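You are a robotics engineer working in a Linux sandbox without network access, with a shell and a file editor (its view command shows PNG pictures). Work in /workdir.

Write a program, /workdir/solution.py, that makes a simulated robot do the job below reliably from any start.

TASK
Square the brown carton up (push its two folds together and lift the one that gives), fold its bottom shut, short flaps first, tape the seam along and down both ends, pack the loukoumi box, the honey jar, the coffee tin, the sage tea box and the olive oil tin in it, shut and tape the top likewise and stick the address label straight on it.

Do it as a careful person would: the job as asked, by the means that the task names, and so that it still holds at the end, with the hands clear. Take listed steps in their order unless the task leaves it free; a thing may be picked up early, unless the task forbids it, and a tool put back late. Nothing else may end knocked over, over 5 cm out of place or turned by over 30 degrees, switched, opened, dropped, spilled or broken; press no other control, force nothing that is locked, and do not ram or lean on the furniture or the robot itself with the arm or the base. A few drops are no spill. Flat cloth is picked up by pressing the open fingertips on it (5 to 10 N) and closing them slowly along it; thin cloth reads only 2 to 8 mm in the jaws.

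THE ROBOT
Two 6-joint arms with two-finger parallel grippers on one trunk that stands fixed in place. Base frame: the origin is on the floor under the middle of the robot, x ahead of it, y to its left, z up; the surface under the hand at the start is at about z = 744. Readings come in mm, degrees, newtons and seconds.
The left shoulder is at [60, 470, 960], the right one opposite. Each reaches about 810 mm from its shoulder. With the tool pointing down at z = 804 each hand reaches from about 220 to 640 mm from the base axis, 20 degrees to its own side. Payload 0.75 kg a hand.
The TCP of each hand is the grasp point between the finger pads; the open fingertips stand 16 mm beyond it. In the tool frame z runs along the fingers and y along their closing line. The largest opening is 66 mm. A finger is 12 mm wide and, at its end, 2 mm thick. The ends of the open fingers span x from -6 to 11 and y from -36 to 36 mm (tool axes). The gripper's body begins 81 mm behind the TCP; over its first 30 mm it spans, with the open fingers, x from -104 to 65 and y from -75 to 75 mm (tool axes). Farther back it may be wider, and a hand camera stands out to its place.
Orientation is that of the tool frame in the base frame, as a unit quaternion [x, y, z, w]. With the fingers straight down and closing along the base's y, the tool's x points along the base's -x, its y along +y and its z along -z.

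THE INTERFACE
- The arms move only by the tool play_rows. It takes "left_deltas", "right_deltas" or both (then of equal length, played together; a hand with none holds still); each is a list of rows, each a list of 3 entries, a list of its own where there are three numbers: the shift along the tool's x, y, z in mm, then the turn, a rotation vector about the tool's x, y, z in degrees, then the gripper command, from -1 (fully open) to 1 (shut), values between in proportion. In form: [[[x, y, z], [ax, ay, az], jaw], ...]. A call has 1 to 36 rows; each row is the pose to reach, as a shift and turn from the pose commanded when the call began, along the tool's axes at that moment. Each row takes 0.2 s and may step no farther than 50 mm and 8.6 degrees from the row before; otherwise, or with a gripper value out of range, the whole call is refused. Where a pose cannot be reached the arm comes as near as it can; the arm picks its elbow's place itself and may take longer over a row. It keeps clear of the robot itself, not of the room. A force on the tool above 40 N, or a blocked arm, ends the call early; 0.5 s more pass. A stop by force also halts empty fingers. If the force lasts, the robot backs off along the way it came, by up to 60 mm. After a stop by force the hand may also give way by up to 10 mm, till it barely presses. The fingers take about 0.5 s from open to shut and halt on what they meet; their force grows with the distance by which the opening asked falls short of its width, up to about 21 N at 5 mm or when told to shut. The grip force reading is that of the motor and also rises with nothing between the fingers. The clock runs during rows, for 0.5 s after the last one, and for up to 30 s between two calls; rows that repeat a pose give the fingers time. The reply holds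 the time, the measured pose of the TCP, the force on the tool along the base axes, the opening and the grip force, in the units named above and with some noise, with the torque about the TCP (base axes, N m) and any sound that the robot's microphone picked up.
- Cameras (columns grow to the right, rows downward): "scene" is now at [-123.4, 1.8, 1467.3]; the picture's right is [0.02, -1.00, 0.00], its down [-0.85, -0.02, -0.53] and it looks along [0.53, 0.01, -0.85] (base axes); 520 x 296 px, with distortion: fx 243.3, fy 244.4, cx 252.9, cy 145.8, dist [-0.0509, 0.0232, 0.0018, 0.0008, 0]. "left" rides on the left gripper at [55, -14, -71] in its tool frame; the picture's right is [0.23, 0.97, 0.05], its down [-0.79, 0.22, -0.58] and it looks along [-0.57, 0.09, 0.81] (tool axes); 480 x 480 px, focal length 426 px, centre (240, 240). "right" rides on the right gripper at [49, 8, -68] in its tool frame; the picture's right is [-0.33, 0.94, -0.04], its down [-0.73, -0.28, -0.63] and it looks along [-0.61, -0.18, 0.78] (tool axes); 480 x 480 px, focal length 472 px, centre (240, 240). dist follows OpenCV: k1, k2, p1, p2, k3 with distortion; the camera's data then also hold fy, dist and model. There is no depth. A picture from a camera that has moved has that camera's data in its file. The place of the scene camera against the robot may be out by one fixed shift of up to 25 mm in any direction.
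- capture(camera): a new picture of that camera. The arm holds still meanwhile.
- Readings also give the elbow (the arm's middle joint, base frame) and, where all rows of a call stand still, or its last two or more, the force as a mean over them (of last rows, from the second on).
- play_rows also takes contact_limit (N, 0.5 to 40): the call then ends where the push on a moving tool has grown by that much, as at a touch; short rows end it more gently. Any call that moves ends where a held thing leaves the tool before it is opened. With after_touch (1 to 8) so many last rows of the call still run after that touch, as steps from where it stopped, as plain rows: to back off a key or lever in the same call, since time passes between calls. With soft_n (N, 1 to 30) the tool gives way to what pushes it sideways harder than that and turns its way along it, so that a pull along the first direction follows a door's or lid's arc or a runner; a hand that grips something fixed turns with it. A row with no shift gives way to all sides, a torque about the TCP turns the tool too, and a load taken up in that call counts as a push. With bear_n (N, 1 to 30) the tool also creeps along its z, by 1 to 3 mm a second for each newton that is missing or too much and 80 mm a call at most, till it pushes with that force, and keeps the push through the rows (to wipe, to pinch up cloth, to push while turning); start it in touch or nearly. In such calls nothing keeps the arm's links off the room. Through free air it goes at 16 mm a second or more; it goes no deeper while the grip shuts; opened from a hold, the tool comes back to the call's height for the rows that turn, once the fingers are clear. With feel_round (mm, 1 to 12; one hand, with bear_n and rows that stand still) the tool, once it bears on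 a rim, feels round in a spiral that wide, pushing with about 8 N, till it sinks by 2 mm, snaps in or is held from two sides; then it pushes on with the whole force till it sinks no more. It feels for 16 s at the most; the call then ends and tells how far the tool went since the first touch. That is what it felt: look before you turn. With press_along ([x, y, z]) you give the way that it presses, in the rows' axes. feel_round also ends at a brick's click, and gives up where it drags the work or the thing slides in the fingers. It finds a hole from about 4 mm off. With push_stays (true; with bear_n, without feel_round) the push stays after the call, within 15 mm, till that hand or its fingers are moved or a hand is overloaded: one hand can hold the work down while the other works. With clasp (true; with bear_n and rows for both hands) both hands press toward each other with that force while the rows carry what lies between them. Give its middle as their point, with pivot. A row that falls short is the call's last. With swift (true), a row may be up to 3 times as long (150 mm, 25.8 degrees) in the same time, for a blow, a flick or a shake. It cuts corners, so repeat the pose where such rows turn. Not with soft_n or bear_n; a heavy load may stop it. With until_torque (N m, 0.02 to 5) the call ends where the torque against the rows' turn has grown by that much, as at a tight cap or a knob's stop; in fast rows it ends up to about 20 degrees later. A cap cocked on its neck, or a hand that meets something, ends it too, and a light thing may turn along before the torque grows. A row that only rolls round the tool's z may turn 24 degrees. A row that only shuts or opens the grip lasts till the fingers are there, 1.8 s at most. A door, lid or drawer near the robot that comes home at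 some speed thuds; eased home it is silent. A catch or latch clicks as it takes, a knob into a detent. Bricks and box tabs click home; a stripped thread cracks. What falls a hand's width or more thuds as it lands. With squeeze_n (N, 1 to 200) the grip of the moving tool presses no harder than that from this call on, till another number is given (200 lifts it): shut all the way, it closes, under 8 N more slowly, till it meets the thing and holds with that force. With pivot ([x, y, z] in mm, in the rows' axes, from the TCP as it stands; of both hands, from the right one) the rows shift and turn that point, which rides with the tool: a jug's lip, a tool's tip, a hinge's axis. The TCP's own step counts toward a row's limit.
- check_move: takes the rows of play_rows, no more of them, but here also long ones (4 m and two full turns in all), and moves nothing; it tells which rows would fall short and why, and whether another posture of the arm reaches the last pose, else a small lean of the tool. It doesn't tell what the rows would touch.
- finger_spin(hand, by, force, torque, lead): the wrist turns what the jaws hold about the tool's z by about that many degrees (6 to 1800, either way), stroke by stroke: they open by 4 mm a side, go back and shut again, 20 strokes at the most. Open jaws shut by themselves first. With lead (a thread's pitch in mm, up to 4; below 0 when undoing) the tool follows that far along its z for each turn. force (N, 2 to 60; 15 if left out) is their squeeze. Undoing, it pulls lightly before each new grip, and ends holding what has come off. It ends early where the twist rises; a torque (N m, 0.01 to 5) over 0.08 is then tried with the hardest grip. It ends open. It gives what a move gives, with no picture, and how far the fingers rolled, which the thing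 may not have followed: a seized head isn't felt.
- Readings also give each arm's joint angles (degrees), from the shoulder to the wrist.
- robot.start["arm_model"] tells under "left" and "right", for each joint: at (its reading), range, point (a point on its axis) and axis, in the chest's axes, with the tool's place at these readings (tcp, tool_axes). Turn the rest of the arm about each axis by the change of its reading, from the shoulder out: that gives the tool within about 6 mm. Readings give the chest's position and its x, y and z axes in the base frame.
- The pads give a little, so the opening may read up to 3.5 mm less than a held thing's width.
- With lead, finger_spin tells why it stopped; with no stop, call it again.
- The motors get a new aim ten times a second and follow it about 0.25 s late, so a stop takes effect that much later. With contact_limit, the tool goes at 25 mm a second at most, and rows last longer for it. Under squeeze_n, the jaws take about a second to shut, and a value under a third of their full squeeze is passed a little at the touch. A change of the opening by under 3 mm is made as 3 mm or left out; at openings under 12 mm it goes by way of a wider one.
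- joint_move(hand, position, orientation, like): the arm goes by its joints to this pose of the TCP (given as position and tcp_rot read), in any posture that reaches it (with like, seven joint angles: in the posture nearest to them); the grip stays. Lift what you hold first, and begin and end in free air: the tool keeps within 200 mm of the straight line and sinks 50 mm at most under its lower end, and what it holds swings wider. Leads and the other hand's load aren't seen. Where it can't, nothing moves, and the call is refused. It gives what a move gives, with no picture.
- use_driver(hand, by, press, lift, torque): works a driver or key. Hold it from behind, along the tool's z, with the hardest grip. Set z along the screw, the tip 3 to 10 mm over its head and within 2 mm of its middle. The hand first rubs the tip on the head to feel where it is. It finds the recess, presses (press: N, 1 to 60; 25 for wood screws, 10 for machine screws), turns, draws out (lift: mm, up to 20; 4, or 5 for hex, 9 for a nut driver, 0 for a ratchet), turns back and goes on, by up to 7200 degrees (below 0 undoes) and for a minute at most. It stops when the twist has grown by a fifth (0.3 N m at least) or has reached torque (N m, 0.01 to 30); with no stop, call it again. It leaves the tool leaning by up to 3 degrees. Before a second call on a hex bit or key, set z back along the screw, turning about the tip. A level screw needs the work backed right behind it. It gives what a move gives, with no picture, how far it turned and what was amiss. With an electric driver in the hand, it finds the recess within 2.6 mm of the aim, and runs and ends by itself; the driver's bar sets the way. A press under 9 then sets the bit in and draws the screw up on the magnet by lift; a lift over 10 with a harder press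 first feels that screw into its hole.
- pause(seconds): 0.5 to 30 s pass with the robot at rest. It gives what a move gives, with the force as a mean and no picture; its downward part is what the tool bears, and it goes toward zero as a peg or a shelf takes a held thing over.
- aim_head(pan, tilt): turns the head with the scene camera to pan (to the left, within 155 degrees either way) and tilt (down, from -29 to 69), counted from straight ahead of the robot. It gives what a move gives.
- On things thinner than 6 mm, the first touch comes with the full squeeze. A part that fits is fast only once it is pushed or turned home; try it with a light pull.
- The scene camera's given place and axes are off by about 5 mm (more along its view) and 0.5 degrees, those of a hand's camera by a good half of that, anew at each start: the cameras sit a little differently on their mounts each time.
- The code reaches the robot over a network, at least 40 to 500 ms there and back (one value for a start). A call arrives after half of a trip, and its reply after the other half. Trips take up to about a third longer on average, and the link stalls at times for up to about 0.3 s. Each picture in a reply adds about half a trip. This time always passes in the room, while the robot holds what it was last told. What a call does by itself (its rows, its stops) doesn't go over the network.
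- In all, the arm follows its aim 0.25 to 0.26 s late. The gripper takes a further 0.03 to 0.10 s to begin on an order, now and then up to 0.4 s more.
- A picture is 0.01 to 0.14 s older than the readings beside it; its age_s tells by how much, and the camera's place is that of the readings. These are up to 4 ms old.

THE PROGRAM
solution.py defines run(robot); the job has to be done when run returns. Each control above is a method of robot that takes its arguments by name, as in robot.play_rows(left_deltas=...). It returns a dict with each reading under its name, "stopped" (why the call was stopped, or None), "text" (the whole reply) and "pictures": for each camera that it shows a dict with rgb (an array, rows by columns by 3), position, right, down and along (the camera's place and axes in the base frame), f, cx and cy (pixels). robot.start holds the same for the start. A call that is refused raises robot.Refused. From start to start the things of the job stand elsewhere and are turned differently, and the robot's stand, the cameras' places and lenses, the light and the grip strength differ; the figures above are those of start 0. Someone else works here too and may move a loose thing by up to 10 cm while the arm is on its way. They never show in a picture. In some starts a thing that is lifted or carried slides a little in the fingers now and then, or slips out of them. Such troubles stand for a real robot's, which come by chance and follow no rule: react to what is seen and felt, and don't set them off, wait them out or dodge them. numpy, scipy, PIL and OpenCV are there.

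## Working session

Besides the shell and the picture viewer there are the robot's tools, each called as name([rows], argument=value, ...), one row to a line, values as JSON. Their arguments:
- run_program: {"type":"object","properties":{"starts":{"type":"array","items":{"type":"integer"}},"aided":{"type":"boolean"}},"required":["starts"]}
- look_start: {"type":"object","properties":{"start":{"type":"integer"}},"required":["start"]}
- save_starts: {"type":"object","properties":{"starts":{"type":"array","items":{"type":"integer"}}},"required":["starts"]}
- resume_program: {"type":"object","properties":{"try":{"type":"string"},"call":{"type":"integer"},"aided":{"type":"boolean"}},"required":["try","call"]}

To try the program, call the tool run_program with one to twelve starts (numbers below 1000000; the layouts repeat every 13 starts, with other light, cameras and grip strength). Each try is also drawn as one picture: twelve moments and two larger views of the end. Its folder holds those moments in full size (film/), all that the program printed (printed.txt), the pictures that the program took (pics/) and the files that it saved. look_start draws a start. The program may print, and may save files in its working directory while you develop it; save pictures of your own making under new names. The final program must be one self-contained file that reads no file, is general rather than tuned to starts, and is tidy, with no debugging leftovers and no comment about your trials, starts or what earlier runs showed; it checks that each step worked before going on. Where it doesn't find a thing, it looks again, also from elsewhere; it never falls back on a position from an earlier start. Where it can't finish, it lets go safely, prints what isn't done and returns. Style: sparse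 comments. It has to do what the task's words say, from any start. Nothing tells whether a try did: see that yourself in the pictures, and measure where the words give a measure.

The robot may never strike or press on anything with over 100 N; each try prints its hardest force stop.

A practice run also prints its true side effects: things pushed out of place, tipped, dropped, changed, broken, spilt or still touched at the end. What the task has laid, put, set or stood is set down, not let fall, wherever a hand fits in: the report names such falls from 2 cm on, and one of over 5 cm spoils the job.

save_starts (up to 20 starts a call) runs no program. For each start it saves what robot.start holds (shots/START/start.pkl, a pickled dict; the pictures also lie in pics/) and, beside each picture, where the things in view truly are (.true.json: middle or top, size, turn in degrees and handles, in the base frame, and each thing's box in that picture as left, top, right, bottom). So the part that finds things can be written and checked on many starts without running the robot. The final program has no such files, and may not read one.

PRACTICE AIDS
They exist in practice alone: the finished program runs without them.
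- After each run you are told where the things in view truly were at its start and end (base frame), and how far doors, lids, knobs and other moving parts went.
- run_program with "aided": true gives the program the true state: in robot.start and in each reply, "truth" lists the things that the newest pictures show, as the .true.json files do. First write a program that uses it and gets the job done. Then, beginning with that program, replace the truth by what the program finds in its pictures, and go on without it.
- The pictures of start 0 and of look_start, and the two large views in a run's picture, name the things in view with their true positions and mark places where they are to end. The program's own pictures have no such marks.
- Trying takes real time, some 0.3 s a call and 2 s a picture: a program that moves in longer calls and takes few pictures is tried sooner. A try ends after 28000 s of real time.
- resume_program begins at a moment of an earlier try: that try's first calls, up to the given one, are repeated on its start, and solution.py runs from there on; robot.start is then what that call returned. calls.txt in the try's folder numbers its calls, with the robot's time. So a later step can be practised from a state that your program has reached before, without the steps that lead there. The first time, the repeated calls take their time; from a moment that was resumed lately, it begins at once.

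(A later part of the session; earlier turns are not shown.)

```bash
cd /workdir && cat src/job.py src/square.py
```

```text
class Job(Labelling):
    def attempt(self, step, *args, tries=4):
        for _ in range(tries - 1):
            try:
                return step(*args)
            except Trouble as why:
                print(f"Once more, as {why}.")
                self.let_go()
                self.find_carton()
        return step(*args)

    def let_go(self):
        """Puts back what the hands hold and takes them out of the way."""
        boxes = [box for c in self.carton_states() for box in c.boxes()]
        for arm in self.arms:
            if arm is self.right and self.gun and arm.width > 15:
                self.withdraw(arm, boxes)
                self.put_gun_back()
            arm.load, arm.push_at, arm.held = 0.0, np.zeros(3), []
            self.jaws(arm, jaw_for(arm.width + 12), squeeze_n=200)
            self.withdraw(arm, boxes)
        self.gun = None
        for arm in self.arms:
            self.park(arm, boxes, OPEN)

    def best_place(self, places, steps, fair, patience=40):
        """Of these places, each with a cost, the one at which the steps can be done best."""
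        found = []
        for cost, place in sorted(places, key=lambda place: place[0])[:10 * patience]:
            if len(found) >= patience or any(merit > fair - cost for merit, _ in found):
                break
            with suppress(Trouble):
                rehearsal = Rehearsal(self, self.carton)
                steps(rehearsal, place)
                found.append((rehearsal.merit - cost, place))
        expect(found, "there is no room to work on the carton")
        self.rating = max(found, key=lambda f: f[0])
        return self.rating[1]

    def free_slide(self, goal):
        """Whether the carton can be slid there without meeting anything."""
        c = self.carton
        rim = np.vstack([b.p + (grid((-1, -.5, 0, .5, 1), (-1, 0, 1), [0]) * b.half) @ b.R.T for b in c.boxes()]) - c.middle
        path = np.array([c.middle + t * (goal.middle - c.middle) + rim @ turn_z(t * wrap(goal.yaw - c.yaw)).T
                         for t in np.linspace(0, 1, 5)])
        gaps = np.array([distance(path, [b]).min(1) for b in self.obstacles() if b is not PLATFORM])
        return (gaps >= np.minimum(gaps[:, :1] - 1, 15)).all() and path[-1, :, 0].min() > 165

    def place_for_squaring(self):
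        c, places = self.carton, []
        for dx, dy, yaw in product(range(-140, 141, 20), range(-120, 121, 20), (c.yaw, -84, -93, -102)):
            k = c.moved(c.middle + vec(dx, dy, 0), turn_z(yaw - c.yaw))
            stretch = norm(k.p - 120 * k.R[:, 0] - shoulder("left"))
            if stretch < 740 and all(self.table_at(k.p + k.R @ vec(s, -55, 0)) > 8 for s in (-130, 80, 290)) and self.free_slide(k):
                away = np.hypot(dx, dy) + 3 * abs(yaw - c.yaw)
                places.append((1.5 * (away > 0) + 0.015 * away + 0.05 * max(stretch - 660, 0) + 0.1 * abs(yaw + 92), k))

        def steps(job, place):
            job.carton = place
            job.unfold()
            job.lock()

        return self.best_place(places, steps, -15.5)

    def at_best_spot(self, steps, near=(390, -160), patience=4):
        """Does the steps at the spot for the standing carton where they go best."""
        spots = []
        for x, y in product(range(340, 541, 25), range(-100, -301, -25)):
            p = vec(x, y, self.table + 30)
            room, edge = distance(p, sum(self.room.values(), [])), self.table_at(p)
            if edge > 95:
                spots.append((0.05 * norm(p[:2] - near) + 0.3 * max(180 - room, 0) + 0.15 * max(145 - edge, 0), p))
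        return steps(self, self.best_place(spots, steps, 0, patience))

    def square_up(self):
        for _ in range(5 * (self.carton.opening < 10)):
            goal = self.place_for_squaring()
            if np.allclose(goal.p, self.carton.p):
                break
            self.drag(goal)
        if self.carton.opening < 68:
            self.unfold()
            self.lock()

    def fold(self, spot):
        if self.carton.lying:
            self.stand_up(spot)
            self.hold_square()
            self.let_go_of_flap()
        else:
            self.place(spot)
        if self.carton.flaps[FRONT, HEAD] < 30:
            self.fold_flaps()
        expect(all(self.carton.flaps[wall, HEAD] > (30, 60)[wall % 2] for wall in range(4)), "the flaps are not all folded in")

    def tape(self, spot, slack):
        self.place(spot, slack)
        self.lay_strip()

    def turn_over(self, spot):
        if self.carton.stand > 100:
            self.place(spot, 35)
            self.lay_over()

    def set_upright(self, spot):
        if self.carton.lying:
            self.stand_up(spot)
            self.let_go_of_flap()
        self.place(spot, 30)

    def pack_at(self, spot, name):
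        self.place(spot, 30)
        self.pack(name)

    def shut(self, spot):
        self.attempt(self.fold, spot)
        self.attempt(self.tape, spot, 30)

    def tape_other_end(self, spot):
        self.carton = self.carton.half_turned()
        self.attempt(self.tape, spot, 12)
        self.attempt(self.turn_over, spot)

    def fill(self, spot):
        self.attempt(self.set_upright, spot)
        for name in GOODS:
            self.attempt(self.pack_at, spot, name)
            if name == "loukoumi box":
                self.attempt(self.make_room)

    def address(self, spot):
        self.attempt(self.place, spot)
        self.check_label(self.attempt(self.lay_label))


class Rehearsal(Job):
    """Plans the steps without moving, to rate a place for the carton."""

    leeway = 0.0

    def __init__(self, job, carton):
        vars(self).update(vars(job), carton=carton, room=dict(job.room), things=dict(job.things), merit=0.0, ratings={})
        self.left, self.right = self.arms = copy(job.left), copy(job.right)
        for arm in self.arms:
            self.travel(arm, arm.solve(vec(330, 480 * arm.side, 1040), DOWN))

    def attempt(self, step, *args, **how):
        return step(*args)

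    def choose(self, *args, **how):
        ways, q = super().choose(*args, **how)
        self.ratings[tuple(q[0])] = self.rating[0] - 1.5
        self.merit += how.get("here", False) * self.rating[0]
        return ways, q

    def travel(self, arm, goal, boxes=(), jaw=None, pace=1.0):
        self.merit += self.ratings.get(tuple(goal), 0)
        _, _, p, R = chain(arm.name, goal)
        self.play({arm: [(Way(p + arm.trim[6:9], R, arm.aim.jaw if jaw is None else jaw), goal, arm.trail, (p, R))]}, {})

    def play(self, rows, options):
        for arm, r in rows.items():
            arm.aim, arm.aim_q, arm.trail, arm.sent = r[-1]
            arm.p, arm.R, arm.width = arm.aim.p, arm.aim.R, 33 * (1 - arm.aim.jaw)

    def grasp(self, arm, *args):
        self.jaws(arm, SHUT)

    def see_carton(self, *args, **how):
        return self.carton

    def see_thing(self, name):
        return self.note(self.things[name])

    def confirm(self, *args):
        return np.zeros(3)

    def see_gun(self):
        self.hang_gun(*self.gun)

    def see_label(self, *args):
        return np.zeros(3), 0.0

    def check_carton(self, *args):
        pass

    check_thing = check_strip = check_carton
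    spy = check_strip  # DEV


STEPS = {"finding the things": Job.survey,
         "squaring the carton up": lambda job: job.attempt(job.square_up),
         "shutting and taping its bottom": lambda job: job.at_best_spot(Job.shut),
         "taping the bottom's other end": lambda job: job.at_best_spot(Job.tape_other_end),
         "packing": lambda job: job.at_best_spot(Job.fill, (420, -230), 1),
         "shutting and taping its top": lambda job: job.at_best_spot(Job.shut),
         "taping the top's other end": lambda job: job.at_best_spot(Job.tape_other_end),
         "sticking the label on straight": lambda job: job.at_best_spot(Job.address, job.carton.middle[:2])}


def run(robot):
    job, to_do = Job(robot), list(STEPS)
    try:
        while to_do:
            STEPS[to_do[0]](job)
            del to_do[0]
    except Trouble as why:
        print(f"Stopped, as {why}. Not done: {', '.join(to_do)}.")
        job.label = None
    with suppress(Trouble):
        job.let_go()


# ---------------------------------------------------------------- squaring up

# Opening, lift of the right fold and push between the folds.
UNFOLDING = [(2, 0, 0), *[(2, lift, 8) for lift in (0, 0.7, 1.4, 2.1, 2.8, 16)], (12, 0, 15), (17, 0, 15), (26, 0, 8),
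             (38, 0, 4), (52, 0, 3), (66, 0, 3), (80, 0, 3), (90, 0, 2)]
GIVEN = 11


class Squaring(Sight):
    vigour = 0

    def drag(self, goal):
        """Slides the flat carton under the right fingertips, which it follows with some slip."""
        c, arm = self.carton, self.right
        shift, by = 1.1 * (goal.middle - c.middle) * [1, 1, 0], 1.6 * wrap(goal.yaw - c.yaw)
        steps = [(0, 70, 0), (0, 12, 0), (0, 4, 9), (0.5, 4, 9), (1, 4, 9), (1, 12, 0), (1, 70, 0)]
        options = [[tip_at(vec(*(c.middle + t * shift)[:2], self.table + 4 + up), leaning(0, toward + t * by),
                           push=push * (0.5 * (t > 0) * shift / (norm(shift) + 5) - Z)) for t, up, push in steps]
                   for toward in range(0, 360, 30)]
        ways = self.approach(arm, options, touched(c.boxes(), 30), OPEN)
        self.check_carton()
        self.move(arm, *ways, step=7, turn=2)
        self.park(arm, goal.boxes())
        self.carton = goal
        self.see_carton(0.1)

    def plan_unfolding(self):
        """The fingers rest on the table so that their corners meet the folds at the height of the creases."""
        c, plans, vigour = self.carton, [], self.vigour
        a, b, _ = c.R.T

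        def stage(slide, opening):
            k = c.but(opening=opening)
            return k.moved(k.middle + np.interp(opening, (50, 88), (0, slide)) * a)

        def stop(n, slide, lean, rise, opening, lift, push, out=0, up=0):
            tilt, rise = np.interp(opening, (50, 88), (25 + lean / 12, 46)), np.interp(opening, (50, 80), (0, rise))
            at = stage(slide, opening).p - (123 + 0.7 * out - rise * cosd(opening) / sind(opening)) * a + n * b
            up += 9 * sind(tilt) - 1 + rise
            return tip_at(vec(*at[:2], self.table + up), rot(a, lean) @ leaning(tilt, c.yaw), jaw_for(2),
                          (push + vigour * (push > 10)) * a - 5 * (push > 5) * Z)

        def ram(n, slide, tilt, roll, skew, opening, lift, push, out=0, up=0, press=0):
            p, along, *_ = stage(slide, opening).wall(RIGHT)
            R, gape = leaning(tilt, c.yaw + 180 + skew, roll), 8.1 / sind(tilt) - 4 + 5 * (opening > 45)
            at = p + 80 * along + n * b + (out + 8 * abs(sind(skew))) * a + (lift + up - 2) * Z
            return tip_at(at - (gape / 2 + 2) * np.sign(R[2, 1]) * R[:, 1], R, jaw_for(gape),
                          -(push + vigour * (push > 10)) * a - press * Z)

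        steps = [(2, 0, 0, 9, 95), (2, 0, 0, 9, 22), (2, 0, 0, 9), *UNFOLDING]
        if c.opening > 10:
            steps = [(max(opening, c.opening), 0, min(push, 5), *rest) for opening, _, push, *rest in steps]
        stops, rams = grid((0, 12, 24), (25, 60)), grid((35, 29), (90, -90), (0, -18, 18, -35, 35))
        for n, slide in product((-30, 0, 30), (50, 0)):
            boxes = [touched(stage(slide, s[0]).boxes(), 50) for s in steps]
            with suppress(Trouble):
                left = self.choose(self.left, [[stop(n, slide, *kind, *s) for s in steps] for kind in stops], boxes, 2,
                                   stops @ [0.05, 0.02], room=8, mate=False)
                merit = self.rating[0] + 0.3 * min(left[1][:3 + GIVEN, 2].min() - 60, 0)
                options = [[ram(n, slide, *kind, *s) for s in steps + [(93, 0, 2, 0, 0, 15)]] for kind in rams]
                right = self.choose(self.right, options, boxes + boxes[-1:], 14, np.abs(rams - [35, 0, 0]) @ [0.3, 0, 0.1],
                                    room=8, mate=False)
                plans.append((merit + self.rating[0], {self.left: left, self.right: right}))
        expect(plans, "no room to push the carton's folds together")
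        return max(plans, key=lambda plan: plan[0])[1]

    def unfold(self):
        c, plans = self.carton, self.plan_unfolding()
        paths = self.start_both(plans, c.boxes(), jaw_for(16))
        self.check_carton()
        self.move_both({arm: ways[:1] for arm, ways in paths.items()}, step=12, free=True)
        self.move_both({arm: ways[1:3] for arm, ways in paths.items()}, step=4)
        self.move_both({arm: ways[3:2 + GIVEN] for arm, ways in paths.items()}, step=4)
        try:
            self.carton = c.but(opening=max(c.opening, UNFOLDING[GIVEN - 1][0]))
            expect(self.see_carton(4).opening > 25, "the carton's folds do not give")
        except Trouble:
            self.carton, self.vigour = c, self.vigour + 4
            self.move_both({arm: [Way(w.p, w.R, push=0.4 * w.push) for w in ways[GIVEN:6:-1]] +
                            [back(ways[7], by, up, jaw_for(40)) for by, up in ((0, 8), (25, 8), (30, 70))] for arm, ways in paths.items()}, step=6)
            raise
        self.move_both({arm: ways[2 + GIVEN:] for arm, ways in paths.items()}, step=6)
        fold = self.left.tip + 3 * c.R[:, 0]
        self.carton = Carton(c.p + ((fold - c.p) @ c.R[:, 0] + 120) * c.R[:, 0], c.R, 93)
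        self.spy()
        left, a = self.left.aim, c.R[:, 0]
        self.move(self.left, *[Way(left.p - out * a + up * Z, left.R) for out, up in ((10, 0), (32, 2), (45, 70))], step=6)
        self.spy()
        self.see_carton(4)

    def lock(self):
        """Bends in the left short flap, which keeps the walls from springing back."""
        c, arm = self.carton, self.left
        steps = [(-35, 62), (0, 58), (35, 62), (58, 68), (78, 72), (45, 62), (10, 62), (-35, 62)]

        def on(angle, radius, height, tilt, skew, roll):
            crease, _, way, out = c.flap(LEFT, HEAD, angle)
            return tip_at(crease + radius * way + 3 * out + height * Z, leaning(tilt, c.yaw + skew, roll),
                          push=-max(0, angle - 30) / 25 * out)

        options = [[on(*step, *kind) for step in steps]
                   for kind in product((10, 40), (82, 68, 54, 42), (0, 15, 30, 45), range(0, 360, 45))]
        boxes = [c.but({(LEFT, HEAD): max(angle, 38 * (k > 4))}).boxes(LEFT, (LEFT, HEAD), depth=65) for k, (angle, _) in enumerate(steps)]
        self.move(arm, *self.approach(arm, options, boxes, SHUT, room=8, least=0), step=8)
        self.spy()
        self.move(self.right, *[back(self.right.aim, by, up) for by, up in ((0, 6), (40, -15), (110, -15))], step=6)
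        self.carton = c.but({(LEFT, HEAD): 36}, 81)
        expect(self.see_carton(5).opening > 68, "the carton does not stay square")
```

```bash
cd /workdir && cat src/motion.py src/plan.py
```

```text
# ---------------------------------------------------------------- motion

class Trouble(Exception):
    """A step did not work."""


def expect(holds, otherwise):
    if not holds:
        raise Trouble(otherwise)


SAG = vec(0, .17, .09, .75, .48, 1.5)          # degrees per N m of the arm's own weight
GIVE = vec(.7, .25, .2, .9, .7, 2.5)           # degrees per N m of outer load
RUB = vec(.12, .31, .39, .25, .25, .25)        # degrees by which a joint trails
RUB_LOAD = vec(0, .065, .03, 0, 0, 0)
OPEN, SHUT, TIP = -1.0, 1.0, 16.0
DOWN = frame(-Z, x=-X)
NO_PUSH = np.zeros(3)


def jaw_for(width):
    return float(np.clip(1 - width / 33.0, -1, 1))


class Way:
    """A waypoint: the TCP's true pose, the jaw command and the force to exert there."""

    def __init__(self, p, R, jaw=None, push=NO_PUSH):
        self.p, self.R, self.jaw, self.push = np.asarray(p, float), R, jaw, np.asarray(push, float)


def tip_at(point, R, jaw=None, push=NO_PUSH):
    return Way(point - TIP * R[:, 2], R, jaw, push)


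class Arm:
    def __init__(self, name, start):
        self.name, self.side = name, SIDE[name]
        self.trim = np.zeros(len(SPREAD))
        self.read(start)
        camera, R = View(start["pictures"][name]), Rotation.from_quat(start[name + "_tcp_rot"]).as_matrix()
        self.mount = R.T @ (camera.p - start[name + "_position"]), R.T @ camera.R
        self.aim, self.aim_q = Way(self.p, self.R, OPEN), self.q.copy()
        self.sent, self.gripped = None, False
        self.trail, self.bias, self.rub = np.zeros(6), np.zeros(6), RUB.copy()
        self.load, self.load_at, self.push_at, self.held = 0.0, np.zeros(3), np.zeros(3), []

    def read(self, reply):
        n = self.name
        q = np.delete(reply[n + "_joint angles"], 2)
        _, _, p, R = chain(n, q)
        told = Rotation.from_quat(reply[n + "_tcp_rot"]).as_matrix()
        self.q = q + joint_step(n, q, np.r_[reply[n + "_position"] - p, logm(told @ R.T)])
        self.true_q = self.q + joint_error(self.trim, own_weight(n, self.q))
        _, _, p, self.R = chain(n, self.true_q)
        self.p = p + self.trim[6:9]
        self.force, self.width = vec(*reply[n + "_ft_force"]), reply[n + "_grip_width"]

    @property
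    def tip(self):
        return self.p + TIP * self.R[:, 2]

    def solve(self, p, R, near=None, slack=1.0):
        """The posture for this pose that is nearest to near, if it is within the limits."""
        qs = postures(self.name, p - self.trim[6:9], R)
        if near is not None:
            qs = sorted(qs, key=lambda q: np.abs(wrap(q - near)).sum())[:1]
        qs = [q for q in qs if margin(q - self.trim[:6]) >= slack]
        return qs[0] if qs else None

    def learn(self, share):
        """Makes up from now on for a share of what the joints have just missed their aim by."""
        miss = np.clip(joint_step(self.name, self.q, np.r_[self.aim.p - self.p, logm(self.aim.R @ self.R.T)]), -1.2, 1.2)
        self.bias = np.clip(self.bias + share / 2 * miss, -1.2, 1.2)
        self.rub = np.clip(self.rub + share / 2 * miss * self.trail, 0, 1.5)

    def command(self, q, way, trail):
        """The pose to ask for so that the soft joints come to rest at q."""
        weight = own_weight(self.name, q)
        outer = torques(self.name, q, way.p + way.R @ self.load_at, -self.load * Z)
        outer -= torques(self.name, q, way.p + way.R @ self.push_at, way.push)
        asked = q - joint_error(self.trim, weight) - SAG * weight - GIVE * outer + self.bias
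        asked += (self.rub + RUB_LOAD * np.abs(weight + outer)) * trail
        return chain(self.name, np.clip(asked, LIMITS[:, 0] + 0.3, LIMITS[:, 1] - 0.3))[2:]


class Rig:
    def __init__(self, robot):
        self.robot = robot
        self.left, self.right = Arm("left", robot.start), Arm("right", robot.start)
        self.arms = (self.left, self.right)

    def call(self, name, **args):
        try:
            reply = getattr(self.robot, name)(**args)
        except self.robot.Refused as why:
            raise Trouble(f"{name} was refused: {why}")
        if "left_position" in reply:
            for arm in self.arms:
                arm.read(reply)
        return reply

    def jump(self, arm, p, R, q=None):
        """Goes by the joints, through free air."""
        q = arm.solve(p, R) if q is None else q
        if q is None:
            raise Trouble(f"out of the {arm.name} hand's reach")
        way = Way(p, R, arm.aim.jaw)
        trail = np.clip(arm.trail + (q - arm.aim_q) / 0.15, -1, 1)
        self.send(arm, (way, q, trail, arm.command(q, way, trail)))

    def send(self, arm, row):
        _, q, _, (p, R) = row
        reply = self.call("joint_move", hand=arm.name, position=p.tolist(), like=np.insert(q, 2, 0).tolist(),
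                          orientation=Rotation.from_matrix(R).as_quat().tolist())
        arm.aim, arm.aim_q, arm.trail, arm.sent = row
        self.check(reply, [arm])

    def resume(self, arm):
        if arm.sent is None:
            self.jump(arm, arm.aim.p, arm.aim.R, arm.aim_q)

    def check(self, reply, arms):
        why = reply["stopped"] or next((key for key in reply if "out of reach" in key), None)
        if why:
            self.left.sent = self.right.sent = None
            for arm in arms:
                arm.aim, arm.aim_q = Way(arm.p, arm.R, arm.aim.jaw), arm.true_q
            raise Trouble(f"the arm was {why.split(';')[0]}")

    def move(self, arm, *ways, **how):
        self.move_both({arm: ways}, **how)

    def move_both(self, paths, step=25.0, turn=6.0, free=False, **options):
        """Straight lines through the waypoints, which the hands reach together; free: they end touching nothing."""
        for arm in paths:
            self.resume(arm)
        rows = {arm: [(arm.aim, arm.aim_q, arm.trail, arm.sent)] for arm in paths}
        for k in range(max(map(len, paths.values()))):
            legs = {arm: (rows[arm][-1][0], ways[min(k, len(ways) - 1)]) for arm, ways in paths.items()}
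            n = max(max(norm(b.p - a.p) / step, norm(logm(a.R.T @ b.R)) / turn, norm(b.push - a.push) / 3, 1)
                    for a, b in legs.values())
            n = int(np.ceil(n - 1e-6))
            for arm, (a, b) in legs.items():
                spin = logm(a.R.T @ b.R)
                for t in np.arange(1, n + 1) / n:
                    way = Way(a.p + t * (b.p - a.p), a.R @ expm(t * spin), a.jaw if b.jaw is None else b.jaw,
                              a.push + t * (b.push - a.push))
                    _, before, trail, _ = rows[arm][-1]
                    q = arm.solve(way.p, way.R, before)
                    if q is None or np.abs(q - before).max() > 45:
                        raise Trouble(f"out of the {arm.name} hand's reach")
                    trail = np.clip(trail + (q - before) / 0.15, -1, 1)
                    rows[arm].append((way, q, trail, arm.command(q, way, trail)))
        self.play(rows, options)
        for arm in paths if free else ():
            arm.learn(0.85)

    def play(self, rows, options):
        k = 1
        while k < len(next(iter(rows.values()))):
            steps = [(r, r[k][3][0] - r[k - 1][3][0], logm(r[k - 1][3][1].T @ r[k][3][1])) for r in rows.values()]
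            if all(norm(shift) < 48 and norm(turn) < 8.3 for _, shift, turn in steps):
                k += 1
                continue
            for r, shift, turn in steps:
                p, R = r[k - 1][3]
                r.insert(k, (*r[k][:3], (p + shift / 2, R @ expm(turn / 2))))
        total, first = len(next(iter(rows.values()))), 1
        while first < total:
            end = first + 1
            while end < min(total, first + 36) and all(
                    norm(logm(arm.sent[1].T @ r[end][3][1])) < 150 for arm, r in rows.items()):
                end += 1
            deltas = {}
            for arm, r in rows.items():
                p0, R0 = arm.sent
                deltas[arm.name + "_deltas"] = [[(R0.T @ (p - p0)).tolist(), logm(R0.T @ R).tolist(), way.jaw]
                                                for way, _, _, (p, R) in r[first:end]]
            reply = self.call("play_rows", **deltas, **options)
            gave = re.search(r"row (\d+).*held thing left", reply["stopped"] or "")
            if gave and not any(arm.gripped for arm in rows):
                # A flap that gives way between the fingers ends the call like a lost load.
                end = min(end, first + int(gave[1]))
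                for arm in self.arms:
                    if arm.sent:
                        self.send(arm, rows[arm][end - 1] if arm in rows else (arm.aim, arm.aim_q, arm.trail, arm.sent))
            else:
                for arm, r in rows.items():
                    arm.aim, arm.aim_q, arm.trail, arm.sent = r[end - 1]
                self.check(reply, rows)
            first = end

    def jaws(self, arm, jaw, rows=3, **options):
        arm.gripped = False
        self.move(arm, *[Way(arm.aim.p, arm.aim.R, jaw, arm.aim.push)] * rows, **options)

    def grasp(self, arm, name, width, slack, squeeze=200):
        self.jaws(arm, SHUT, 7, squeeze_n=squeeze)
        expect(abs(arm.width - width) < slack, f"missed the {name}")
        arm.gripped = True

    def look(self, arm=None):
        camera = arm.name if arm else "scene"
        return View(self.call("capture", camera=camera)["pictures"][camera], arm)


# ---------------------------------------------------------------- planning

class Box:
    def __init__(self, p, R, size, touch=0.0):
        """touch: how far up from their tips the fingers may meet it."""
        self.p, self.R, self.half, self.touch = np.asarray(p, float), R, np.asarray(size, float) / 2, touch


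def touched(boxes, depth=15.0):
    return [Box(b.p, b.R, 2 * b.half, depth) for b in boxes]


def distance(p, boxes):
    return np.min([np.linalg.norm(np.maximum(np.abs((p - b.p) @ b.R) - b.half, 0), axis=-1) for b in boxes], 0)


PLATFORM = Box((-150, 0, 730), np.eye(3), (670, 1470, 266))    # with the margin that the robot keeps from it
STRIDE = vec(.6, .6, .5, .2, .25, .15)                          # checks for each degree that a joint turns
FINGER_LEVELS = vec(1, 8, 16, 25, 36, 48, 61, 78)
PALM = [(x, y, -86, 14) for x in (-10, 10) for y in (-62, -38, -13, 13, 38, 62)] + \
       [(x, y, z, 17) for x, z in ((-91, -112), (-72, -120)) for y in (-9, 9)] + \
       [(-48, 0, -125, 14), (-10, 0, -116, 32), (0, 0, -155, 36), (0, 0, -200, 30)]


def hand_balls(arm, width):
    """Balls that fill the hand and its load: tool-frame centre, radius and distance from the fingertips."""
    balls = []
    for h in FINGER_LEVELS:
        r, wide = min(1 + 0.15 * h, 10), 22 if h > 70 else 6 + 0.35 * h
        balls += [(2 + x * (wide - r), y * (width / 2 + 0.1 * min(h, 61) + r), TIP - h, r, h)
                  for x in (-1, 1) for y in (-1, 1)]
    lens = arm.mount[0] - 11 * arm.mount[1][:, 2]
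    rest = PALM + [(*lens, 15), (lens[0] - 20, lens[1], -86, 8)] + list(arm.held)
    return np.array(balls + [(*b, 999) for b in rest])


def arm_balls(arm, q, width):
    balls = hand_balls(arm, width)
    elbow, wrist, p, R = chain(arm.name, q)
    t = np.linspace(0.12, 1, 8)[:, None]
    elbow, wrist = elbow[..., None, :], wrist[..., None, :]
    centres = np.concatenate([p[..., None, :] + balls[:, :3] @ np.swapaxes(R, -1, -2), wrist + t * (elbow - wrist),
                              elbow + t[:6:2] * (shoulder(arm.name) - elbow)], -2)
    return centres + arm.trim[6:9], np.r_[balls[:, 3], [30] * 7, [45] * 4], np.r_[balls[:, 4], [999] * 11]


def leaning(tilt, toward, roll=0):
    """Tool axes: fingers tilted from straight down toward a heading, camera below them when not rolled."""
    return turn_z(toward) @ turn_y(180 - tilt) @ turn_z(roll)


def back(way, by, up=0.0, jaw=None):
    return Way(way.p - by * way.R[:, 2] + up * Z, way.R, jaw)


class Planner(Rig):
    leeway = 6.0

    def __init__(self, robot):
        super().__init__(robot)
        self.table, self.room = None, {}
        self.random = np.random.default_rng(0)

    def other(self, arm):
        return self.left if arm is self.right else self.right

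    def obstacles(self):
        return sum(self.room.values(), [PLATFORM])

    def clearance(self, arm, q, boxes=(), width=None, mate=None):
        """The least gap between the arm at the postures q and the room, these boxes and the other arm."""
        c, r, level = arm_balls(arm, q, arm.width if width is None else width)
        c = c.astype(np.float32)
        gap = (c[..., 2] - r - self.table)[..., level > 30].min(-1)
        for b in [*self.obstacles(), *boxes]:
            d = np.abs((c - b.p.astype(np.float32)) @ b.R.astype(np.float32)) - b.half.astype(np.float32)
            out = np.maximum(d, 0)
            d = np.sqrt(np.einsum("...i,...i", out, out)) - r
            gap = np.minimum(gap, d[..., level > b.touch].min(-1))
        if mate is not False:
            other = self.other(arm)
            mate_q, mate_width = mate or (other.aim_q, other.width)
            k, s, _ = arm_balls(other, mate_q, mate_width)
            c, r, k, s = c[..., 8:, :], r[8:], k[..., 8:, :].astype(np.float32), s[8:]
            d = (c * c).sum(-1)[..., None] + (k * k).sum(-1)[..., None, :] - 2 * c @ np.swapaxes(k, -1, -2)
            gap = np.minimum(gap, ((np.sqrt(np.abs(d)) - s).min(-1) - r).min(-1) - 12)
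        return gap

    def choose(self, arm, options, boxes=(), width=None, costs=0.0, room=15.0, least=2.0, mate=None, here=False):
        """The best of several paths of equal length, and its postures.

        boxes may hold one list for each waypoint; with here, the path goes on from the arm's present posture."""
        expect(options, f"no place for the {arm.name} hand")
        p, R = np.array([[w.p for w in o] for o in options]), np.array([[w.R for w in o] for o in options])
        q = postures(arm.name, p - arm.trim[6:9], R)
        run = np.concatenate([np.broadcast_to(arm.aim_q, q[:, :, :1].shape), q], 2)
        steps = np.abs(np.diff(run, axis=2)).max(-1)
        slack, bent, elbow = margin(q - arm.trim[:6]).min(-1), np.abs(q[..., 4]).min(-1), q[..., 2].min(-1)
        score = 0.5 * np.minimum(slack - 10, 0) + 0.3 * np.minimum(bent - 25, 0) + 0.3 * np.minimum(elbow - 50, 0)
        score -= costs + 0.01 * steps.sum(-1) + 0.01 * np.abs(q[..., 3]).max(-1)
        score[(slack < 2.5) | (bent < 8) | (steps[..., 0 if here else 1:].max(-1, initial=0) > 75)] = -np.inf
        order = np.argsort(-score, axis=None)
        score, q = score.ravel(), q.reshape(-1, *q.shape[2:])
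        order, best, nearest = order[np.isfinite(score[order])], (-np.inf, None), -np.inf
        for first in range(0, len(order), 40):
            batch = order[first:first + 40]
            if score[batch[0]] <= best[0]:
                break
            if len(boxes) and isinstance(boxes[0], list):
                mates = [mate and (np.atleast_2d(mate[0])[min(k, len(np.atleast_2d(mate[0])) - 1)], mate[1])
                         for k in range(len(boxes))]
                gap = np.min([self.clearance(arm, q[batch, k], b, width, mates[k]) for k, b in enumerate(boxes)], 0)
            else:
                gap = self.clearance(arm, q[batch], boxes, width, mate).min(-1)
            total = np.where(gap >= least, score[batch] + np.minimum(gap - room, 0), -np.inf)
            nearest = max(nearest, gap.max())
            if total.max() > best[0]:
                best = total.max(), batch[total.argmax()], gap[total.argmax()]
        if best[1] is None:
            raise Trouble(f"no room for the {arm.name} hand ({nearest:.0f} mm)")
        self.rating = best[0], best[2]
        return options[best[1] % len(options)], q[best[1]]

    def route(self, arm, goal, boxes, width):
        """Postures that lead to the goal without a collision."""
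        ends = np.array([arm.aim_q, goal])
        gaps = self.clearance(arm, ends, boxes, width)

        def advance(a, b, room):
            """The last free posture on the straight way from a to b."""
            path = np.linspace(a, b, int(np.abs(b - a) @ STRIDE) + 2)
            need = np.minimum(room, (gaps - 2 + room / 20 * np.abs(path[:, None] - ends) @ STRIDE).min(1))
            twist = np.cumsum(np.abs(path[:, 4]) < 10) * abs(path[1, 3] - path[0, 3])
            for k in range(0, len(path), 40):
                bad = (self.clearance(arm, path[k:k + 40], boxes, width) < need[k:k + 40]) | (twist[k:k + 40] > 18)
                if bad.any():
                    return path[max(k + bad.argmax() - 4, 0)]
            return b

        def shortened(path, room):
            path = [path[0], *[q for a, b in zip(path, path[1:]) for q in np.linspace(a, b, 4)[1:]]]
            kept = [0]
            while kept[-1] < len(path) - 1:
                kept.append(next((k for k in range(len(path) - 1, kept[-1] + 1, -1)
                                  if advance(path[kept[-1]], path[k], room) is path[k]), kept[-1] + 1))
            return [path[k] for k in kept]

        for room, patience in ((25.0, 60), (14.0, 100), (6.0, 2000)):
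            if advance(arm.aim_q, goal, room) is goal:
                return list(ends)
            trees = [[ends[0]]], [[ends[1]]]
            for n in range(patience):
                aim = ends[0] + (goal - ends[0]) * np.clip(self.random.random() + 0.25 * self.random.normal(size=6), 0, 1)
                aim += min(0.4 + n / 30, 1.6) * (self.random.normal(size=6) * vec(15, 15, 18, 25, 30, 25) + vec(-6, -18, 0, 0, 0, 0))
                aim = np.clip(aim, LIMITS[:, 0] + 8, LIMITS[:, 1] - 8)
                for tree in trees[::1 if n % 2 else -1]:
                    branch = min(tree, key=lambda b: norm((b[-1] - aim) * STRIDE))
                    aim = advance(branch[-1], aim, room)
                    tree.append(branch + [aim])
                if trees[0][-1][-1] is trees[1][-1][-1]:
                    return shortened(shortened(trees[1][-1] + trees[0][-1][-2::-1], room)[::-1], room)
        raise Trouble(f"no free way for the {arm.name} arm")

    def travel(self, arm, goal, boxes=(), jaw=None, pace=1.0):
        """Goes to a posture by the joints, around what is in the way."""
        self.resume(arm)
        jaw = arm.aim.jaw if jaw is None else jaw
        corners = self.route(arm, goal, boxes, max(arm.width, 33 * (1 - jaw)))
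        rows = [(arm.aim, arm.aim_q, arm.trail, arm.sent)]
        for a, b in zip(corners, corners[1:]):
            _, _, p, R = chain(arm.name, np.linspace(a, b, 21))
            turn = max(norm(logm(u.T @ v)) for u, v in zip(R, R[1:]))
            n = max(20 * np.linalg.norm(np.diff(p, axis=0), axis=1).max() / 35, 20 * turn / 5.8, np.abs(b - a).max() / 9)
            for q in np.linspace(a, b, int(n / pace) + 2)[1:]:
                _, _, p, R = chain(arm.name, q)
                way = Way(p + arm.trim[6:9], R, jaw)
                trail = np.clip(rows[-1][2] + (q - rows[-1][1]) / 0.15, -1, 1)
                rows.append((way, q, trail, arm.command(q, way, trail)))
        self.play({arm: rows}, {})
        if np.abs(arm.true_q - goal).max() > 30 or norm(arm.p - arm.aim.p) > 8 or norm(logm(arm.R.T @ arm.aim.R)) > 2.5:
            self.jump(arm, arm.aim.p, arm.aim.R, goal)
        arm.learn(0.5)

    def approach(self, arm, options, boxes=(), jaw=None, least=2.0, **how):
        """Chooses a path, if need be one that grazes something, and goes to its beginning; gives the rest of it."""
        width = None if jaw is None else 33 * (1 - jaw)
        try:
            ways, q = self.choose(arm, options, boxes, width, least=least, **how)
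        except Trouble:
            ways, q = self.choose(arm, options, boxes, width, least=least - self.leeway, **how)
        self.travel(arm, q[0], boxes[0] if len(boxes) and isinstance(boxes[0], list) else boxes, jaw)
        return ways[1:]

    def withdraw(self, arm, boxes):
        """Backs the hand straight out of whatever it is in."""
        paths = []
        for by, up in ((0, 1), (0.4, 0.9), (0.7, 0.7), (0.9, 0.3), (1, 0), (1, -0.15)):
            ways, gaps = [], [self.clearance(arm, arm.aim_q, boxes)]
            while gaps[-1] < 25 and len(ways) < 16:
                way = back(ways[-1] if ways else arm.aim, 14 * by, 14 * up)
                q = arm.solve(way.p, way.R, arm.aim_q, 2)
                if q is None:
                    break
                ways.append(way)
                gaps.append(self.clearance(arm, q, boxes))
            paths.append((sum(np.minimum(gaps, 3) - 3) + min(gaps[-1], 25), ways))
        self.move(arm, *max(paths, key=lambda path: path[0])[1], step=10)

    def start_both(self, plans, boxes, jaw):
        """Brings both hands to the beginnings of their paths; gives the rest of these."""
        for arm, (_, q) in plans.items():
            if self.clearance(arm, q[0]) < min(15, self.clearance(arm, q[0], mate=False)) and arm is self.left:
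                self.park(self.right, boxes)
            self.travel(arm, q[0], boxes, jaw)
        return {arm: ways[1:] for arm, (ways, _) in plans.items()}

    def park(self, arm, boxes=(), jaw=None):
        home = Way(vec(330, 480 * arm.side, 1040), DOWN)
        if norm(arm.aim.p - home.p) > 1:
            self.approach(arm, [[home]], boxes, jaw)

    def face(self, arm, eye, target, boxes=()):
        """Points the hand's camera at the target from about this place."""
        options, costs = [], []
        inward = unit((shoulder(arm.name) - eye) * [1, 1, 0])
        for shift in (0, 40, 80, 130, 200):
            for rise in (0, 50, -50):
                at = eye + shift * inward + rise * Z
                for roll in range(0, 360, 20):
                    R = frame(target - at, x=vec(.3, .9, .1)) @ turn_z(roll) @ arm.mount[1].T
                    options.append([Way(at - R @ arm.mount[0], R)])
                    costs.append(0.15 * (shift + abs(rise)))
        self.approach(arm, options, boxes, None if arm.held else OPEN, costs=np.array(costs), room=35, least=15)
        return arm
```

```bash
cd /workdir && cat src/fit.py src/carton.py
```

```text
# ---------------------------------------------------------------- fitting shapes to pictures

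# Log red/green, log blue/green and log brightness, counted from the table's: means, then spreads.
PAINTS = {"table": (0, 0, -.1, .045, .05, .3), "brown": (.38, -.55, 0, .075, .14, .5),
          "orange": (.62, -.95, .1, .09, .26, .5), "red": (1.1, -.15, -.2, .24, .2, .6),
          "pink": (.5, -.05, .3, .12, .06, .5), "gold": (.23, -.55, .4, .06, .2, .3),
          "yellow": (.27, -1.3, .3, .08, .2, .5), "green": (-.3, -.5, -.6, .15, .2, .6),
          "white": (.11, -.1, .6, .04, .055, .17), "glare": (.03, -.1, .68, .05, .09, .1),
          "maroon": (.65, -.05, -.9, .16, .11, .3)}


def tones(rgb):
    r, g, b = np.moveaxis(np.log(cv2.GaussianBlur(rgb.astype(np.float32), (0, 0), 0.6) + 25), 2, 0)
    return np.dstack([r - g, b - g, np.maximum(np.maximum(r, g), b)])


def painted(view, paints):
    """For each pixel, how likely it has one of these paints."""
    def unlike(paint):
        mean, spread = np.float32(PAINTS[paint]).reshape(2, 3)
        return (((view.tones - mean) / spread) ** 2).sum(2)

    if paints not in view.maps:
        rival = 10 if "table" in paints else np.minimum(unlike("table"), 10)
        view.maps[paints] = 0.5 + 0.5 * np.tanh((rival - np.min([unlike(p) for p in paints], 0)) / 4)
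    return view.maps[paints]


def pick(image, pixels):
    """The image's values at an array of pixels; zero outside."""
    flat = np.clip(pixels, -9, 9999).reshape(-1, 1, 2).astype(np.float32)
    parts = [cv2.remap(image.astype(np.float32, copy=False), flat[k:k + 30000], None, cv2.INTER_LINEAR)
             for k in range(0, len(flat), 30000)]
    return np.concatenate(parts).reshape(*pixels.shape[:-1], *image.shape[2:])


def corners(p, R, size, sides=4):
    """The corners of a box or, with more sides, of a cylinder."""
    a = (np.arange(2 * sides) + 0.5) * 360 / sides
    ring = np.column_stack([cosd(a), sind(a)]) * (2 ** 0.5 if sides == 4 else 1.01)
    return p + (np.column_stack([ring, np.repeat([-1, 1], sides)]) * np.asarray(size) / 2) @ R.T


class Model:
    """shape(x) gives the corners of convex parts; x is expected within spread of its first value."""

    def __init__(self, shape, x, spread, *paints):
        self.shape, self.paints, self.spread = shape, paints, vec(*spread)
        self.x, self.mean = vec(*x), vec(*x)
        self.hits = self.tries = 0

    @property
    def match(self):
        return self.hits / (self.tries + 3)

    def points(self, x):
        return np.vstack(self.shape(x))


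def outline(view, parts):
    """Places on the outline, as weights of the corners, and their outward normals."""
    mask, first, spans, pixels = np.zeros(view.free.shape, np.uint8), 0, [], view.project(np.vstack(parts))
    for part in parts:
        u = pixels[first:first + len(part)]
        if ((part - view.p) @ view.R[:, 2]).min() > 25:
            hull = cv2.convexHull(u.astype(np.float32), returnPoints=False)[:, 0]
            cv2.fillConvexPoly(mask, u[hull].round().astype(np.int32), 1)
            ends = np.r_[0, np.cumsum(np.linalg.norm(u[np.roll(hull, -1)] - u[hull], axis=1))]
            at = np.interp(np.arange(1, ends[-1], 6 if view.hand else 1.5), ends, np.arange(len(ends)))
            k = at.astype(int)
            spans += zip(first + hull[k], first + np.roll(hull, -1)[k], at - k)
        first += len(part)
    if not spans:
        return np.zeros((0, first)), np.zeros((0, 2))
    i, j, t = map(np.array, zip(*spans))
    way = pixels[j] - pixels[i]
    at, normal = pixels[i] + t[:, None] * way, way[:, ::-1] * [1, -1] / np.linalg.norm(way, axis=1, keepdims=True)
    ok = (pick(mask, at + 2 * normal) < 0.2) & (pick(view.free, at) > 0.99)
    every = np.eye(first)
    return every[i[ok]] * (1 - t[ok, None]) + every[j[ok]] * t[ok, None], normal[ok]


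def edges(view, model, reach):
    """Where the paint ends, within reach (mm) of the outline: corner weights, normals, pixels, places tried."""
    parts = model.shape(model.x)
    weights, normal = outline(view, parts)
    if not len(normal):
        return weights, normal, normal, 0
    points = np.vstack(parts)
    at = weights @ view.project(points)
    n = int(np.clip(reach * view.focal[0] / norm(points.mean(0) - view.p), 2, 60)) + 4
    steps, rows = np.arange(-n, n + 1.0), np.arange(len(at))
    line = at[:, None] + steps[:, None] * normal[:, None]
    paint, free = pick(painted(view, model.paints), line), pick(view.free, line)
    drop = cv2.filter2D(paint, -1, np.float32([[1, 1, 1, 0, -1, -1, -1]]) / 3) * cv2.erode(free, np.ones((1, 7)))
    run = np.cumsum((paint - 0.35) * free, 1)
    beyond = (np.maximum.accumulate(run[:, ::-1], 1)[:, ::-1] - run) / n
    best = 4 + (drop * (1 - 0.4 * (steps / n) ** 2) - 2 * beyond)[:, 4:-4].argmax(1)
    near = pick(view.rgb, line[rows[:, None], best[:, None] + np.arange(-4, 5)])
    slope = np.maximum(np.einsum("nkc,nc->nk", near[:, :-2] - near[:, 2:], near[:, 1] - near[:, -2]), 0)
    peak = 1 + slope[:, 1:-1].argmax(1)
    a, b, c = (slope[rows, peak + k] for k in (-1, 0, 1))
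    offset = steps[best] + peak - 3 + np.clip((c - a) / np.maximum(4 * b - 2 * a - 2 * c, 1), -1, 1)
    ok = (drop - beyond)[rows, best] > 0.42
    return weights[ok], normal[ok], (at + offset[:, None] * normal)[ok], len(at)


def fit(models, views, reaches=(14, 10, 7, 5, 3, 3), cameras=None):
    """Fits the models' outlines; cameras, if given, is refined along with them."""
    sizes = np.cumsum([0] + [len(m.x) for m in models])
    own = sizes[-1]
    for reach in reaches:
        H = np.diag(np.r_[np.concatenate([m.spread ** -2 for m in models]), np.zeros(len(cameras.x) if cameras else 0)])
        g = np.r_[np.concatenate([(m.x - m.mean) / m.spread ** 2 for m in models]), np.zeros(len(H) - own)]
        if cameras:
            H[own:, own:], g[own:] = cameras.sure, cameras.sure @ (cameras.x - cameras.mean)
        nudged = [cameras.nudged(v) if cameras else ([], []) for v in views]
        for m, first in zip(models, sizes):
            points = m.points(m.x)
            moved = np.array([m.points(m.x + 0.01 * e) for e in np.eye(len(m.x))])
            m.hits = m.tries = 0
            for v, (columns, others) in zip(views, nudged):
                weights, normal, seen, tries = edges(v, m, reach)
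                u = v.project(points)
                r = ((weights @ u - seen) * normal).sum(1)
                rates = np.array([*v.project(moved.reshape(-1, 3)).reshape(len(m.x), -1, 2),
                                  *[o.project(points) for o in others]]) - u
                J = 100 * ((weights @ rates) * normal).sum(2)
                zoom = v.focal[0] / np.linalg.norm(weights @ points - v.p, axis=1)
                w = (0.5 if v.hand else 2) / (1 + (r / (0.5 + 0.25 * reach * zoom)) ** 2) / (1 if cameras else 1 + zoom ** 3)
                k = np.r_[first:first + len(m.x), own + np.array(columns, int)]
                H[np.ix_(k, k)] += (J * w) @ J.T
                g[k] += (J * w) @ r
                m.hits, m.tries = m.hits + (np.abs(r) < 0.7 + 1.5 * zoom).sum(), m.tries + tries
        step = -np.linalg.solve(H, g)
        for m, first in zip(models, sizes):
            m.x = m.x + step[first:first + len(m.x)]
        if cameras:
            cameras.x = cameras.x + step[own:]
            cameras.place(views)


def likely_places(model, views, xs, ys, turns):
    """Values of x, which begins with place and yaw, at which the model has more of its paint than around."""
    shifts, shares = grid(xs, ys), []
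    for turn in turns:
        parts = model.shape(model.x + turn * (np.arange(len(model.x)) == 2))
        inner = np.vstack([p.mean(0) + k * (p[::1 + len(p) // 9] - p.mean(0))
                           for p in parts for k in ((0.7,) if np.ptp(p, axis=0).max() < 350 else (0.3, 0.6, 0.8, 0.93))])
        places = (np.column_stack([shifts, np.zeros(len(shifts))])[:, None] + inner).reshape(-1, 3)
        yes, count = 0, 0.5 * len(inner)
        for v in views:
            u = v.project(places).reshape(len(shifts), -1, 2)
            yes = yes + pick(v.free * painted(v, model.paints), u).sum(1) * (1 if v.hand else 2)
            count = count + pick(0.3 + 0.7 * v.free, u).sum(1) * (1 if v.hand else 2)
        shares.append(yes / count)
    share = np.max(shares, 0).reshape(len(xs), -1).astype(np.float32)
    span = int(1.5 * np.ptp(inner[:, :2], axis=0).max() / (xs[1] - xs[0])) | 1
    merit = (share - 0.7 * cv2.morphologyEx(share, cv2.MORPH_OPEN, np.ones((span, span)))).ravel()
    while merit.max() > 0.05:
        k = merit.argmax()
        merit[np.linalg.norm(shifts - shifts[k], axis=1) < 35] = 0
        yield model.x + np.r_[shifts[k], turns[np.argmax(shares, 0)[k]], np.zeros(len(model.x) - 3)]


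def find(model, views, xs, ys, turns=(0,), spins=(0,), reaches=(26, 20, 14, 10, 7, 5, 3)):
    """Fits the model at the likeliest places, in each of the spins, till its outline is there."""
    best = copy(model)
    for _, x in zip(range(8), likely_places(model, views, xs, ys, turns)):
        for spin in spins:
            m = copy(model)
            m.x = m.mean = x + spin * (np.arange(len(x)) == 2)
            fit([m], views, reaches)
            best = max(best, m, key=lambda k: k.match - 0.002 * norm((k.x - k.mean) / k.spread) ** 2)
        if best.match > 0.55:
            break
    return best


def without(views, parts):
    """The views with these convex parts blanked out."""
    views = [copy(v) for v in views]
    for v in views:
        mask = np.zeros(v.free.shape, np.uint8)
        for part in parts:
            if ((part - v.p) @ v.R[:, 2]).min() > 10:
                cv2.fillConvexPoly(mask, cv2.convexHull(v.project(part).round().astype(np.int32)), 1)
        v.free = v.free & (cv2.dilate(mask, np.ones((3, 3))) == 0)
    return views


def grid(*axes):
    return np.array(list(product(*axes)), float)


class Cameras:
    """Both arms' trims, then the scene camera's shift and turn."""

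    def __init__(self, trims, covariance):
        self.x = self.mean = np.r_[trims.ravel(), np.zeros(6)]
        self.sure = np.diag(np.r_[np.tile(SPREAD, 2), [15.0] * 3, [0.5] * 3] ** -2)
        self.sure[:-6, :-6] = 0.7 * self.sure[:-6, :-6] + 0.3 * np.linalg.inv(covariance)

    def columns(self, hand):
        n = len(SPREAD)
        return np.arange(*{"left": (0, n), "right": (n, 2 * n), None: (2 * n, 2 * n + 6)}[hand])

    def place(self, views):
        for v in views:
            v.place(self.x[self.columns(v.hand)])

    def nudged(self, view):
        k = self.columns(view.hand)
        return k, [copy(view).place(self.x[k] + 0.01 * e) for e in np.eye(len(k))]


# Usual size and paints.
GOODS = {"loukoumi box": ((100, 52, 33), "pink"), "honey jar": ((53, 53, 64), "gold", "orange"),
         "coffee tin": ((55, 55, 72), "red", "maroon", "white", "glare"), "sage tea box": ((62, 42, 70), "yellow"),
         "olive oil tin": ((52, 34, 72), "green")}
GUN, LABEL = "red tape gun", "address label"
GUN_BLOCKS = [((35, 5), (112, 120, 58)), ((115, -40), (80, 55, 58)), ((-88, -16.5), (134, 26, 34))]
GUN_BALLS = [(138, -52, 15, 14), (138, -52, 43, 14), (35, 8.5, 29, 56), (95, -30, 29, 30), (-40, -16.5, 29, 18)]
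FRINGE = 1.7    # by which things are larger than their paint


def gun_parts(p, R):
    return [corners(p + R @ vec(35, 8.5, 29), R, (108, 108, 48), 24), corners(p + R @ vec(-90, -16.5, 29), R, (125, 22, 30))]


def thing_model(thing, slack=0.001):
    """Also has thing(x); slack is the share by which the size may differ."""
    def moved(x):
        size = x[[3, 3 if thing.round else 4, 5]]
        if thing.name not in GOODS:
            return thing.at((*x[:2], thing.p[2] + x[5] - thing.size[2]), x[2])
        return Thing(thing.name, (*x[:2], thing.p[2] + (x[5] - thing.size[2]) / 2), 0 if thing.round else x[2], size)

    def shape(x):
        t = moved(x)
        if t.name == GUN:
            return gun_parts(t.p - 29 * Z, turn_z(t.yaw))
        return [corners(t.p, turn_z(t.yaw), t.size - FRINGE * (t.name in GOODS), 20 if t.round else 4)]

    spread = slack * (thing.size if thing.name in GOODS else np.full(3, 60))
    paints = {GUN: ("orange", "red"), LABEL: ("white", "glare")}.get(thing.name) or GOODS[thing.name][1:]
    model = Model(shape, [*thing.p[:2], thing.yaw, *thing.size], [30, 30, 30, *spread], *paints)
    model.thing = moved
    return model


def leaflet_model(table):
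    def shape(x):
        R = turn_z(x[2]) @ turn_y(29)
        return [corners(vec(*x[:2], table) + 151 * R[:, 2], R, (2, 420, 302))]

    return Model(shape, [0, 0, 0], [40, 40, 20], "white")


def carton_parts(c):
    return [corners(b.p, b.R, 2 * b.half) for b in c.boxes()]


def carton_model(c, opening, flaps=(0.1,) * 4, height=0.02):
    """Also has carton(x); opening and flaps are how far these may differ from c."""
    def carton(x):
        k = c.but({(wall, HEAD): x[5 + wall] for wall in range(4)}, x[4])
        return k.moved(k.middle + x[[0, 1, 3]], turn_z(x[2]))

    model = Model(lambda x: carton_parts(carton(x)),
                  [0, 0, 0, 0, c.opening, *[c.flaps[wall, HEAD] for wall in range(4)]],
                  [30, 30, 15, height, opening, *flaps], "brown")
    model.carton = carton
    return model


# ---------------------------------------------------------------- the carton

LONG, SHORT, FLAP, BOARD = 240.0, 160.0, 81.0, 4.0
FRONT, RIGHT, BACK, LEFT = range(4)
HEAD, FOOT = -1, 1


class Carton:
    """p is the front wall's middle; the axes run to the right, from head to foot and toward the back wall.

    The head is the end that is being worked on: first the bottom, then the top."""

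    def __init__(self, p, R, opening, flaps=None):
        self.p, self.R, self.opening = np.asarray(p, float), R, opening
        self.flaps = dict(flaps or {(wall, end): 0.0 for wall in range(4) for end in (HEAD, FOOT)})

    def but(self, flaps=None, opening=None):
        return Carton(self.p, self.R, self.opening if opening is None else opening, {**self.flaps, **(flaps or {})})

    def folded(self, front, short, rear):
        return self.but({(wall, HEAD): angle for wall, angle in enumerate((front, short, rear, short))})

    def moved(self, middle, turn=np.eye(3)):
        return Carton(middle + turn @ (self.p - self.middle), turn @ self.R, self.opening, self.flaps)

    def half_turned(self):
        """The same carton, with its walls named from the other side."""
        return Carton(self.p + SHORT * self.across, self.R * [-1, 1, -1], self.opening,
                      {((wall + 2) % 4, end): f for (wall, end), f in self.flaps.items()})

    def upended(self):
        """The same carton, with its other end named the head."""
        return Carton(self.p + SHORT * self.across, self.R * [1, -1, -1], 180 - self.opening,
                      {((2 - wall) % 4, -end): f for (wall, end), f in self.flaps.items()})

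    @property
    def yaw(self):
        return heading(self.R[:, 0])

    @property
    def stand(self):
        """The height of its middle when it stands on its foot."""
        return 52.5 if self.flaps[FRONT, FOOT] > 45 else 131.5

    @property
    def lying(self):
        return abs(self.R[2, 1]) < 0.5

    @property
    def across(self):
        return self.R @ vec(cosd(self.opening), 0, sind(self.opening))

    @property
    def middle(self):
        return self.p + SHORT / 2 * self.across

    def wall(self, wall):
        """The middle of a wall's inner face, the way along it, its outward normal, its length and its height."""
        a, d = self.R[:, 0], self.across
        along = (a, d, -a, -d)[wall]
        p = self.middle + (-SHORT * d, LONG * a, SHORT * d, -LONG * a)[wall] / 2
        return p, along, np.cross(self.R[:, 1], along), (LONG, SHORT)[wall % 2], (101.0, 93.0)[wall % 2]

    def flap(self, wall, end, angle=None):
        """The middle of a flap's crease, the way along the crease, the way to its edge and its outward normal."""
        p, along, out, _, height = self.wall(wall)
        f, up = self.flaps[wall, end] if angle is None else angle, end * self.R[:, 1]
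        return p + BOARD / 2 * out + height / 2 * up, along, up * cosd(f) - out * sind(f), out * cosd(f) + up * sind(f)

    def boards(self):
        boards = {}
        for wall in range(4):
            p, along, out, length, height = self.wall(wall)
            boards[wall] = Box(p + BOARD / 2 * out, np.column_stack([along, self.R[:, 1], out]), (length, height, BOARD))
            for end in (HEAD, FOOT):
                p, along, way, out = self.flap(wall, end)
                boards[wall, end] = Box(p + FLAP / 2 * way, np.column_stack([along, way, out]),
                                        (length - 8, FLAP, BOARD))
        return boards

    def boxes(self, *touch, depth=15.0):
        return [Box(b.p, b.R, 2 * b.half, depth * (key in touch)) for key, b in self.boards().items()]


class Thing:
    """p is its middle; its length lies along yaw."""

    def __init__(self, name, p, yaw, size):
        self.name, self.p, self.yaw, self.size = name, np.asarray(p, float), yaw, np.asarray(size, float)
        self.round = name in ("honey jar", "coffee tin")

    def at(self, p, yaw):
        return Thing(self.name, p, yaw, self.size)

    def box(self):
        return Box(self.p, turn_z(self.yaw), self.size * (vec(.9, .9, 1) if self.round else 1))
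```

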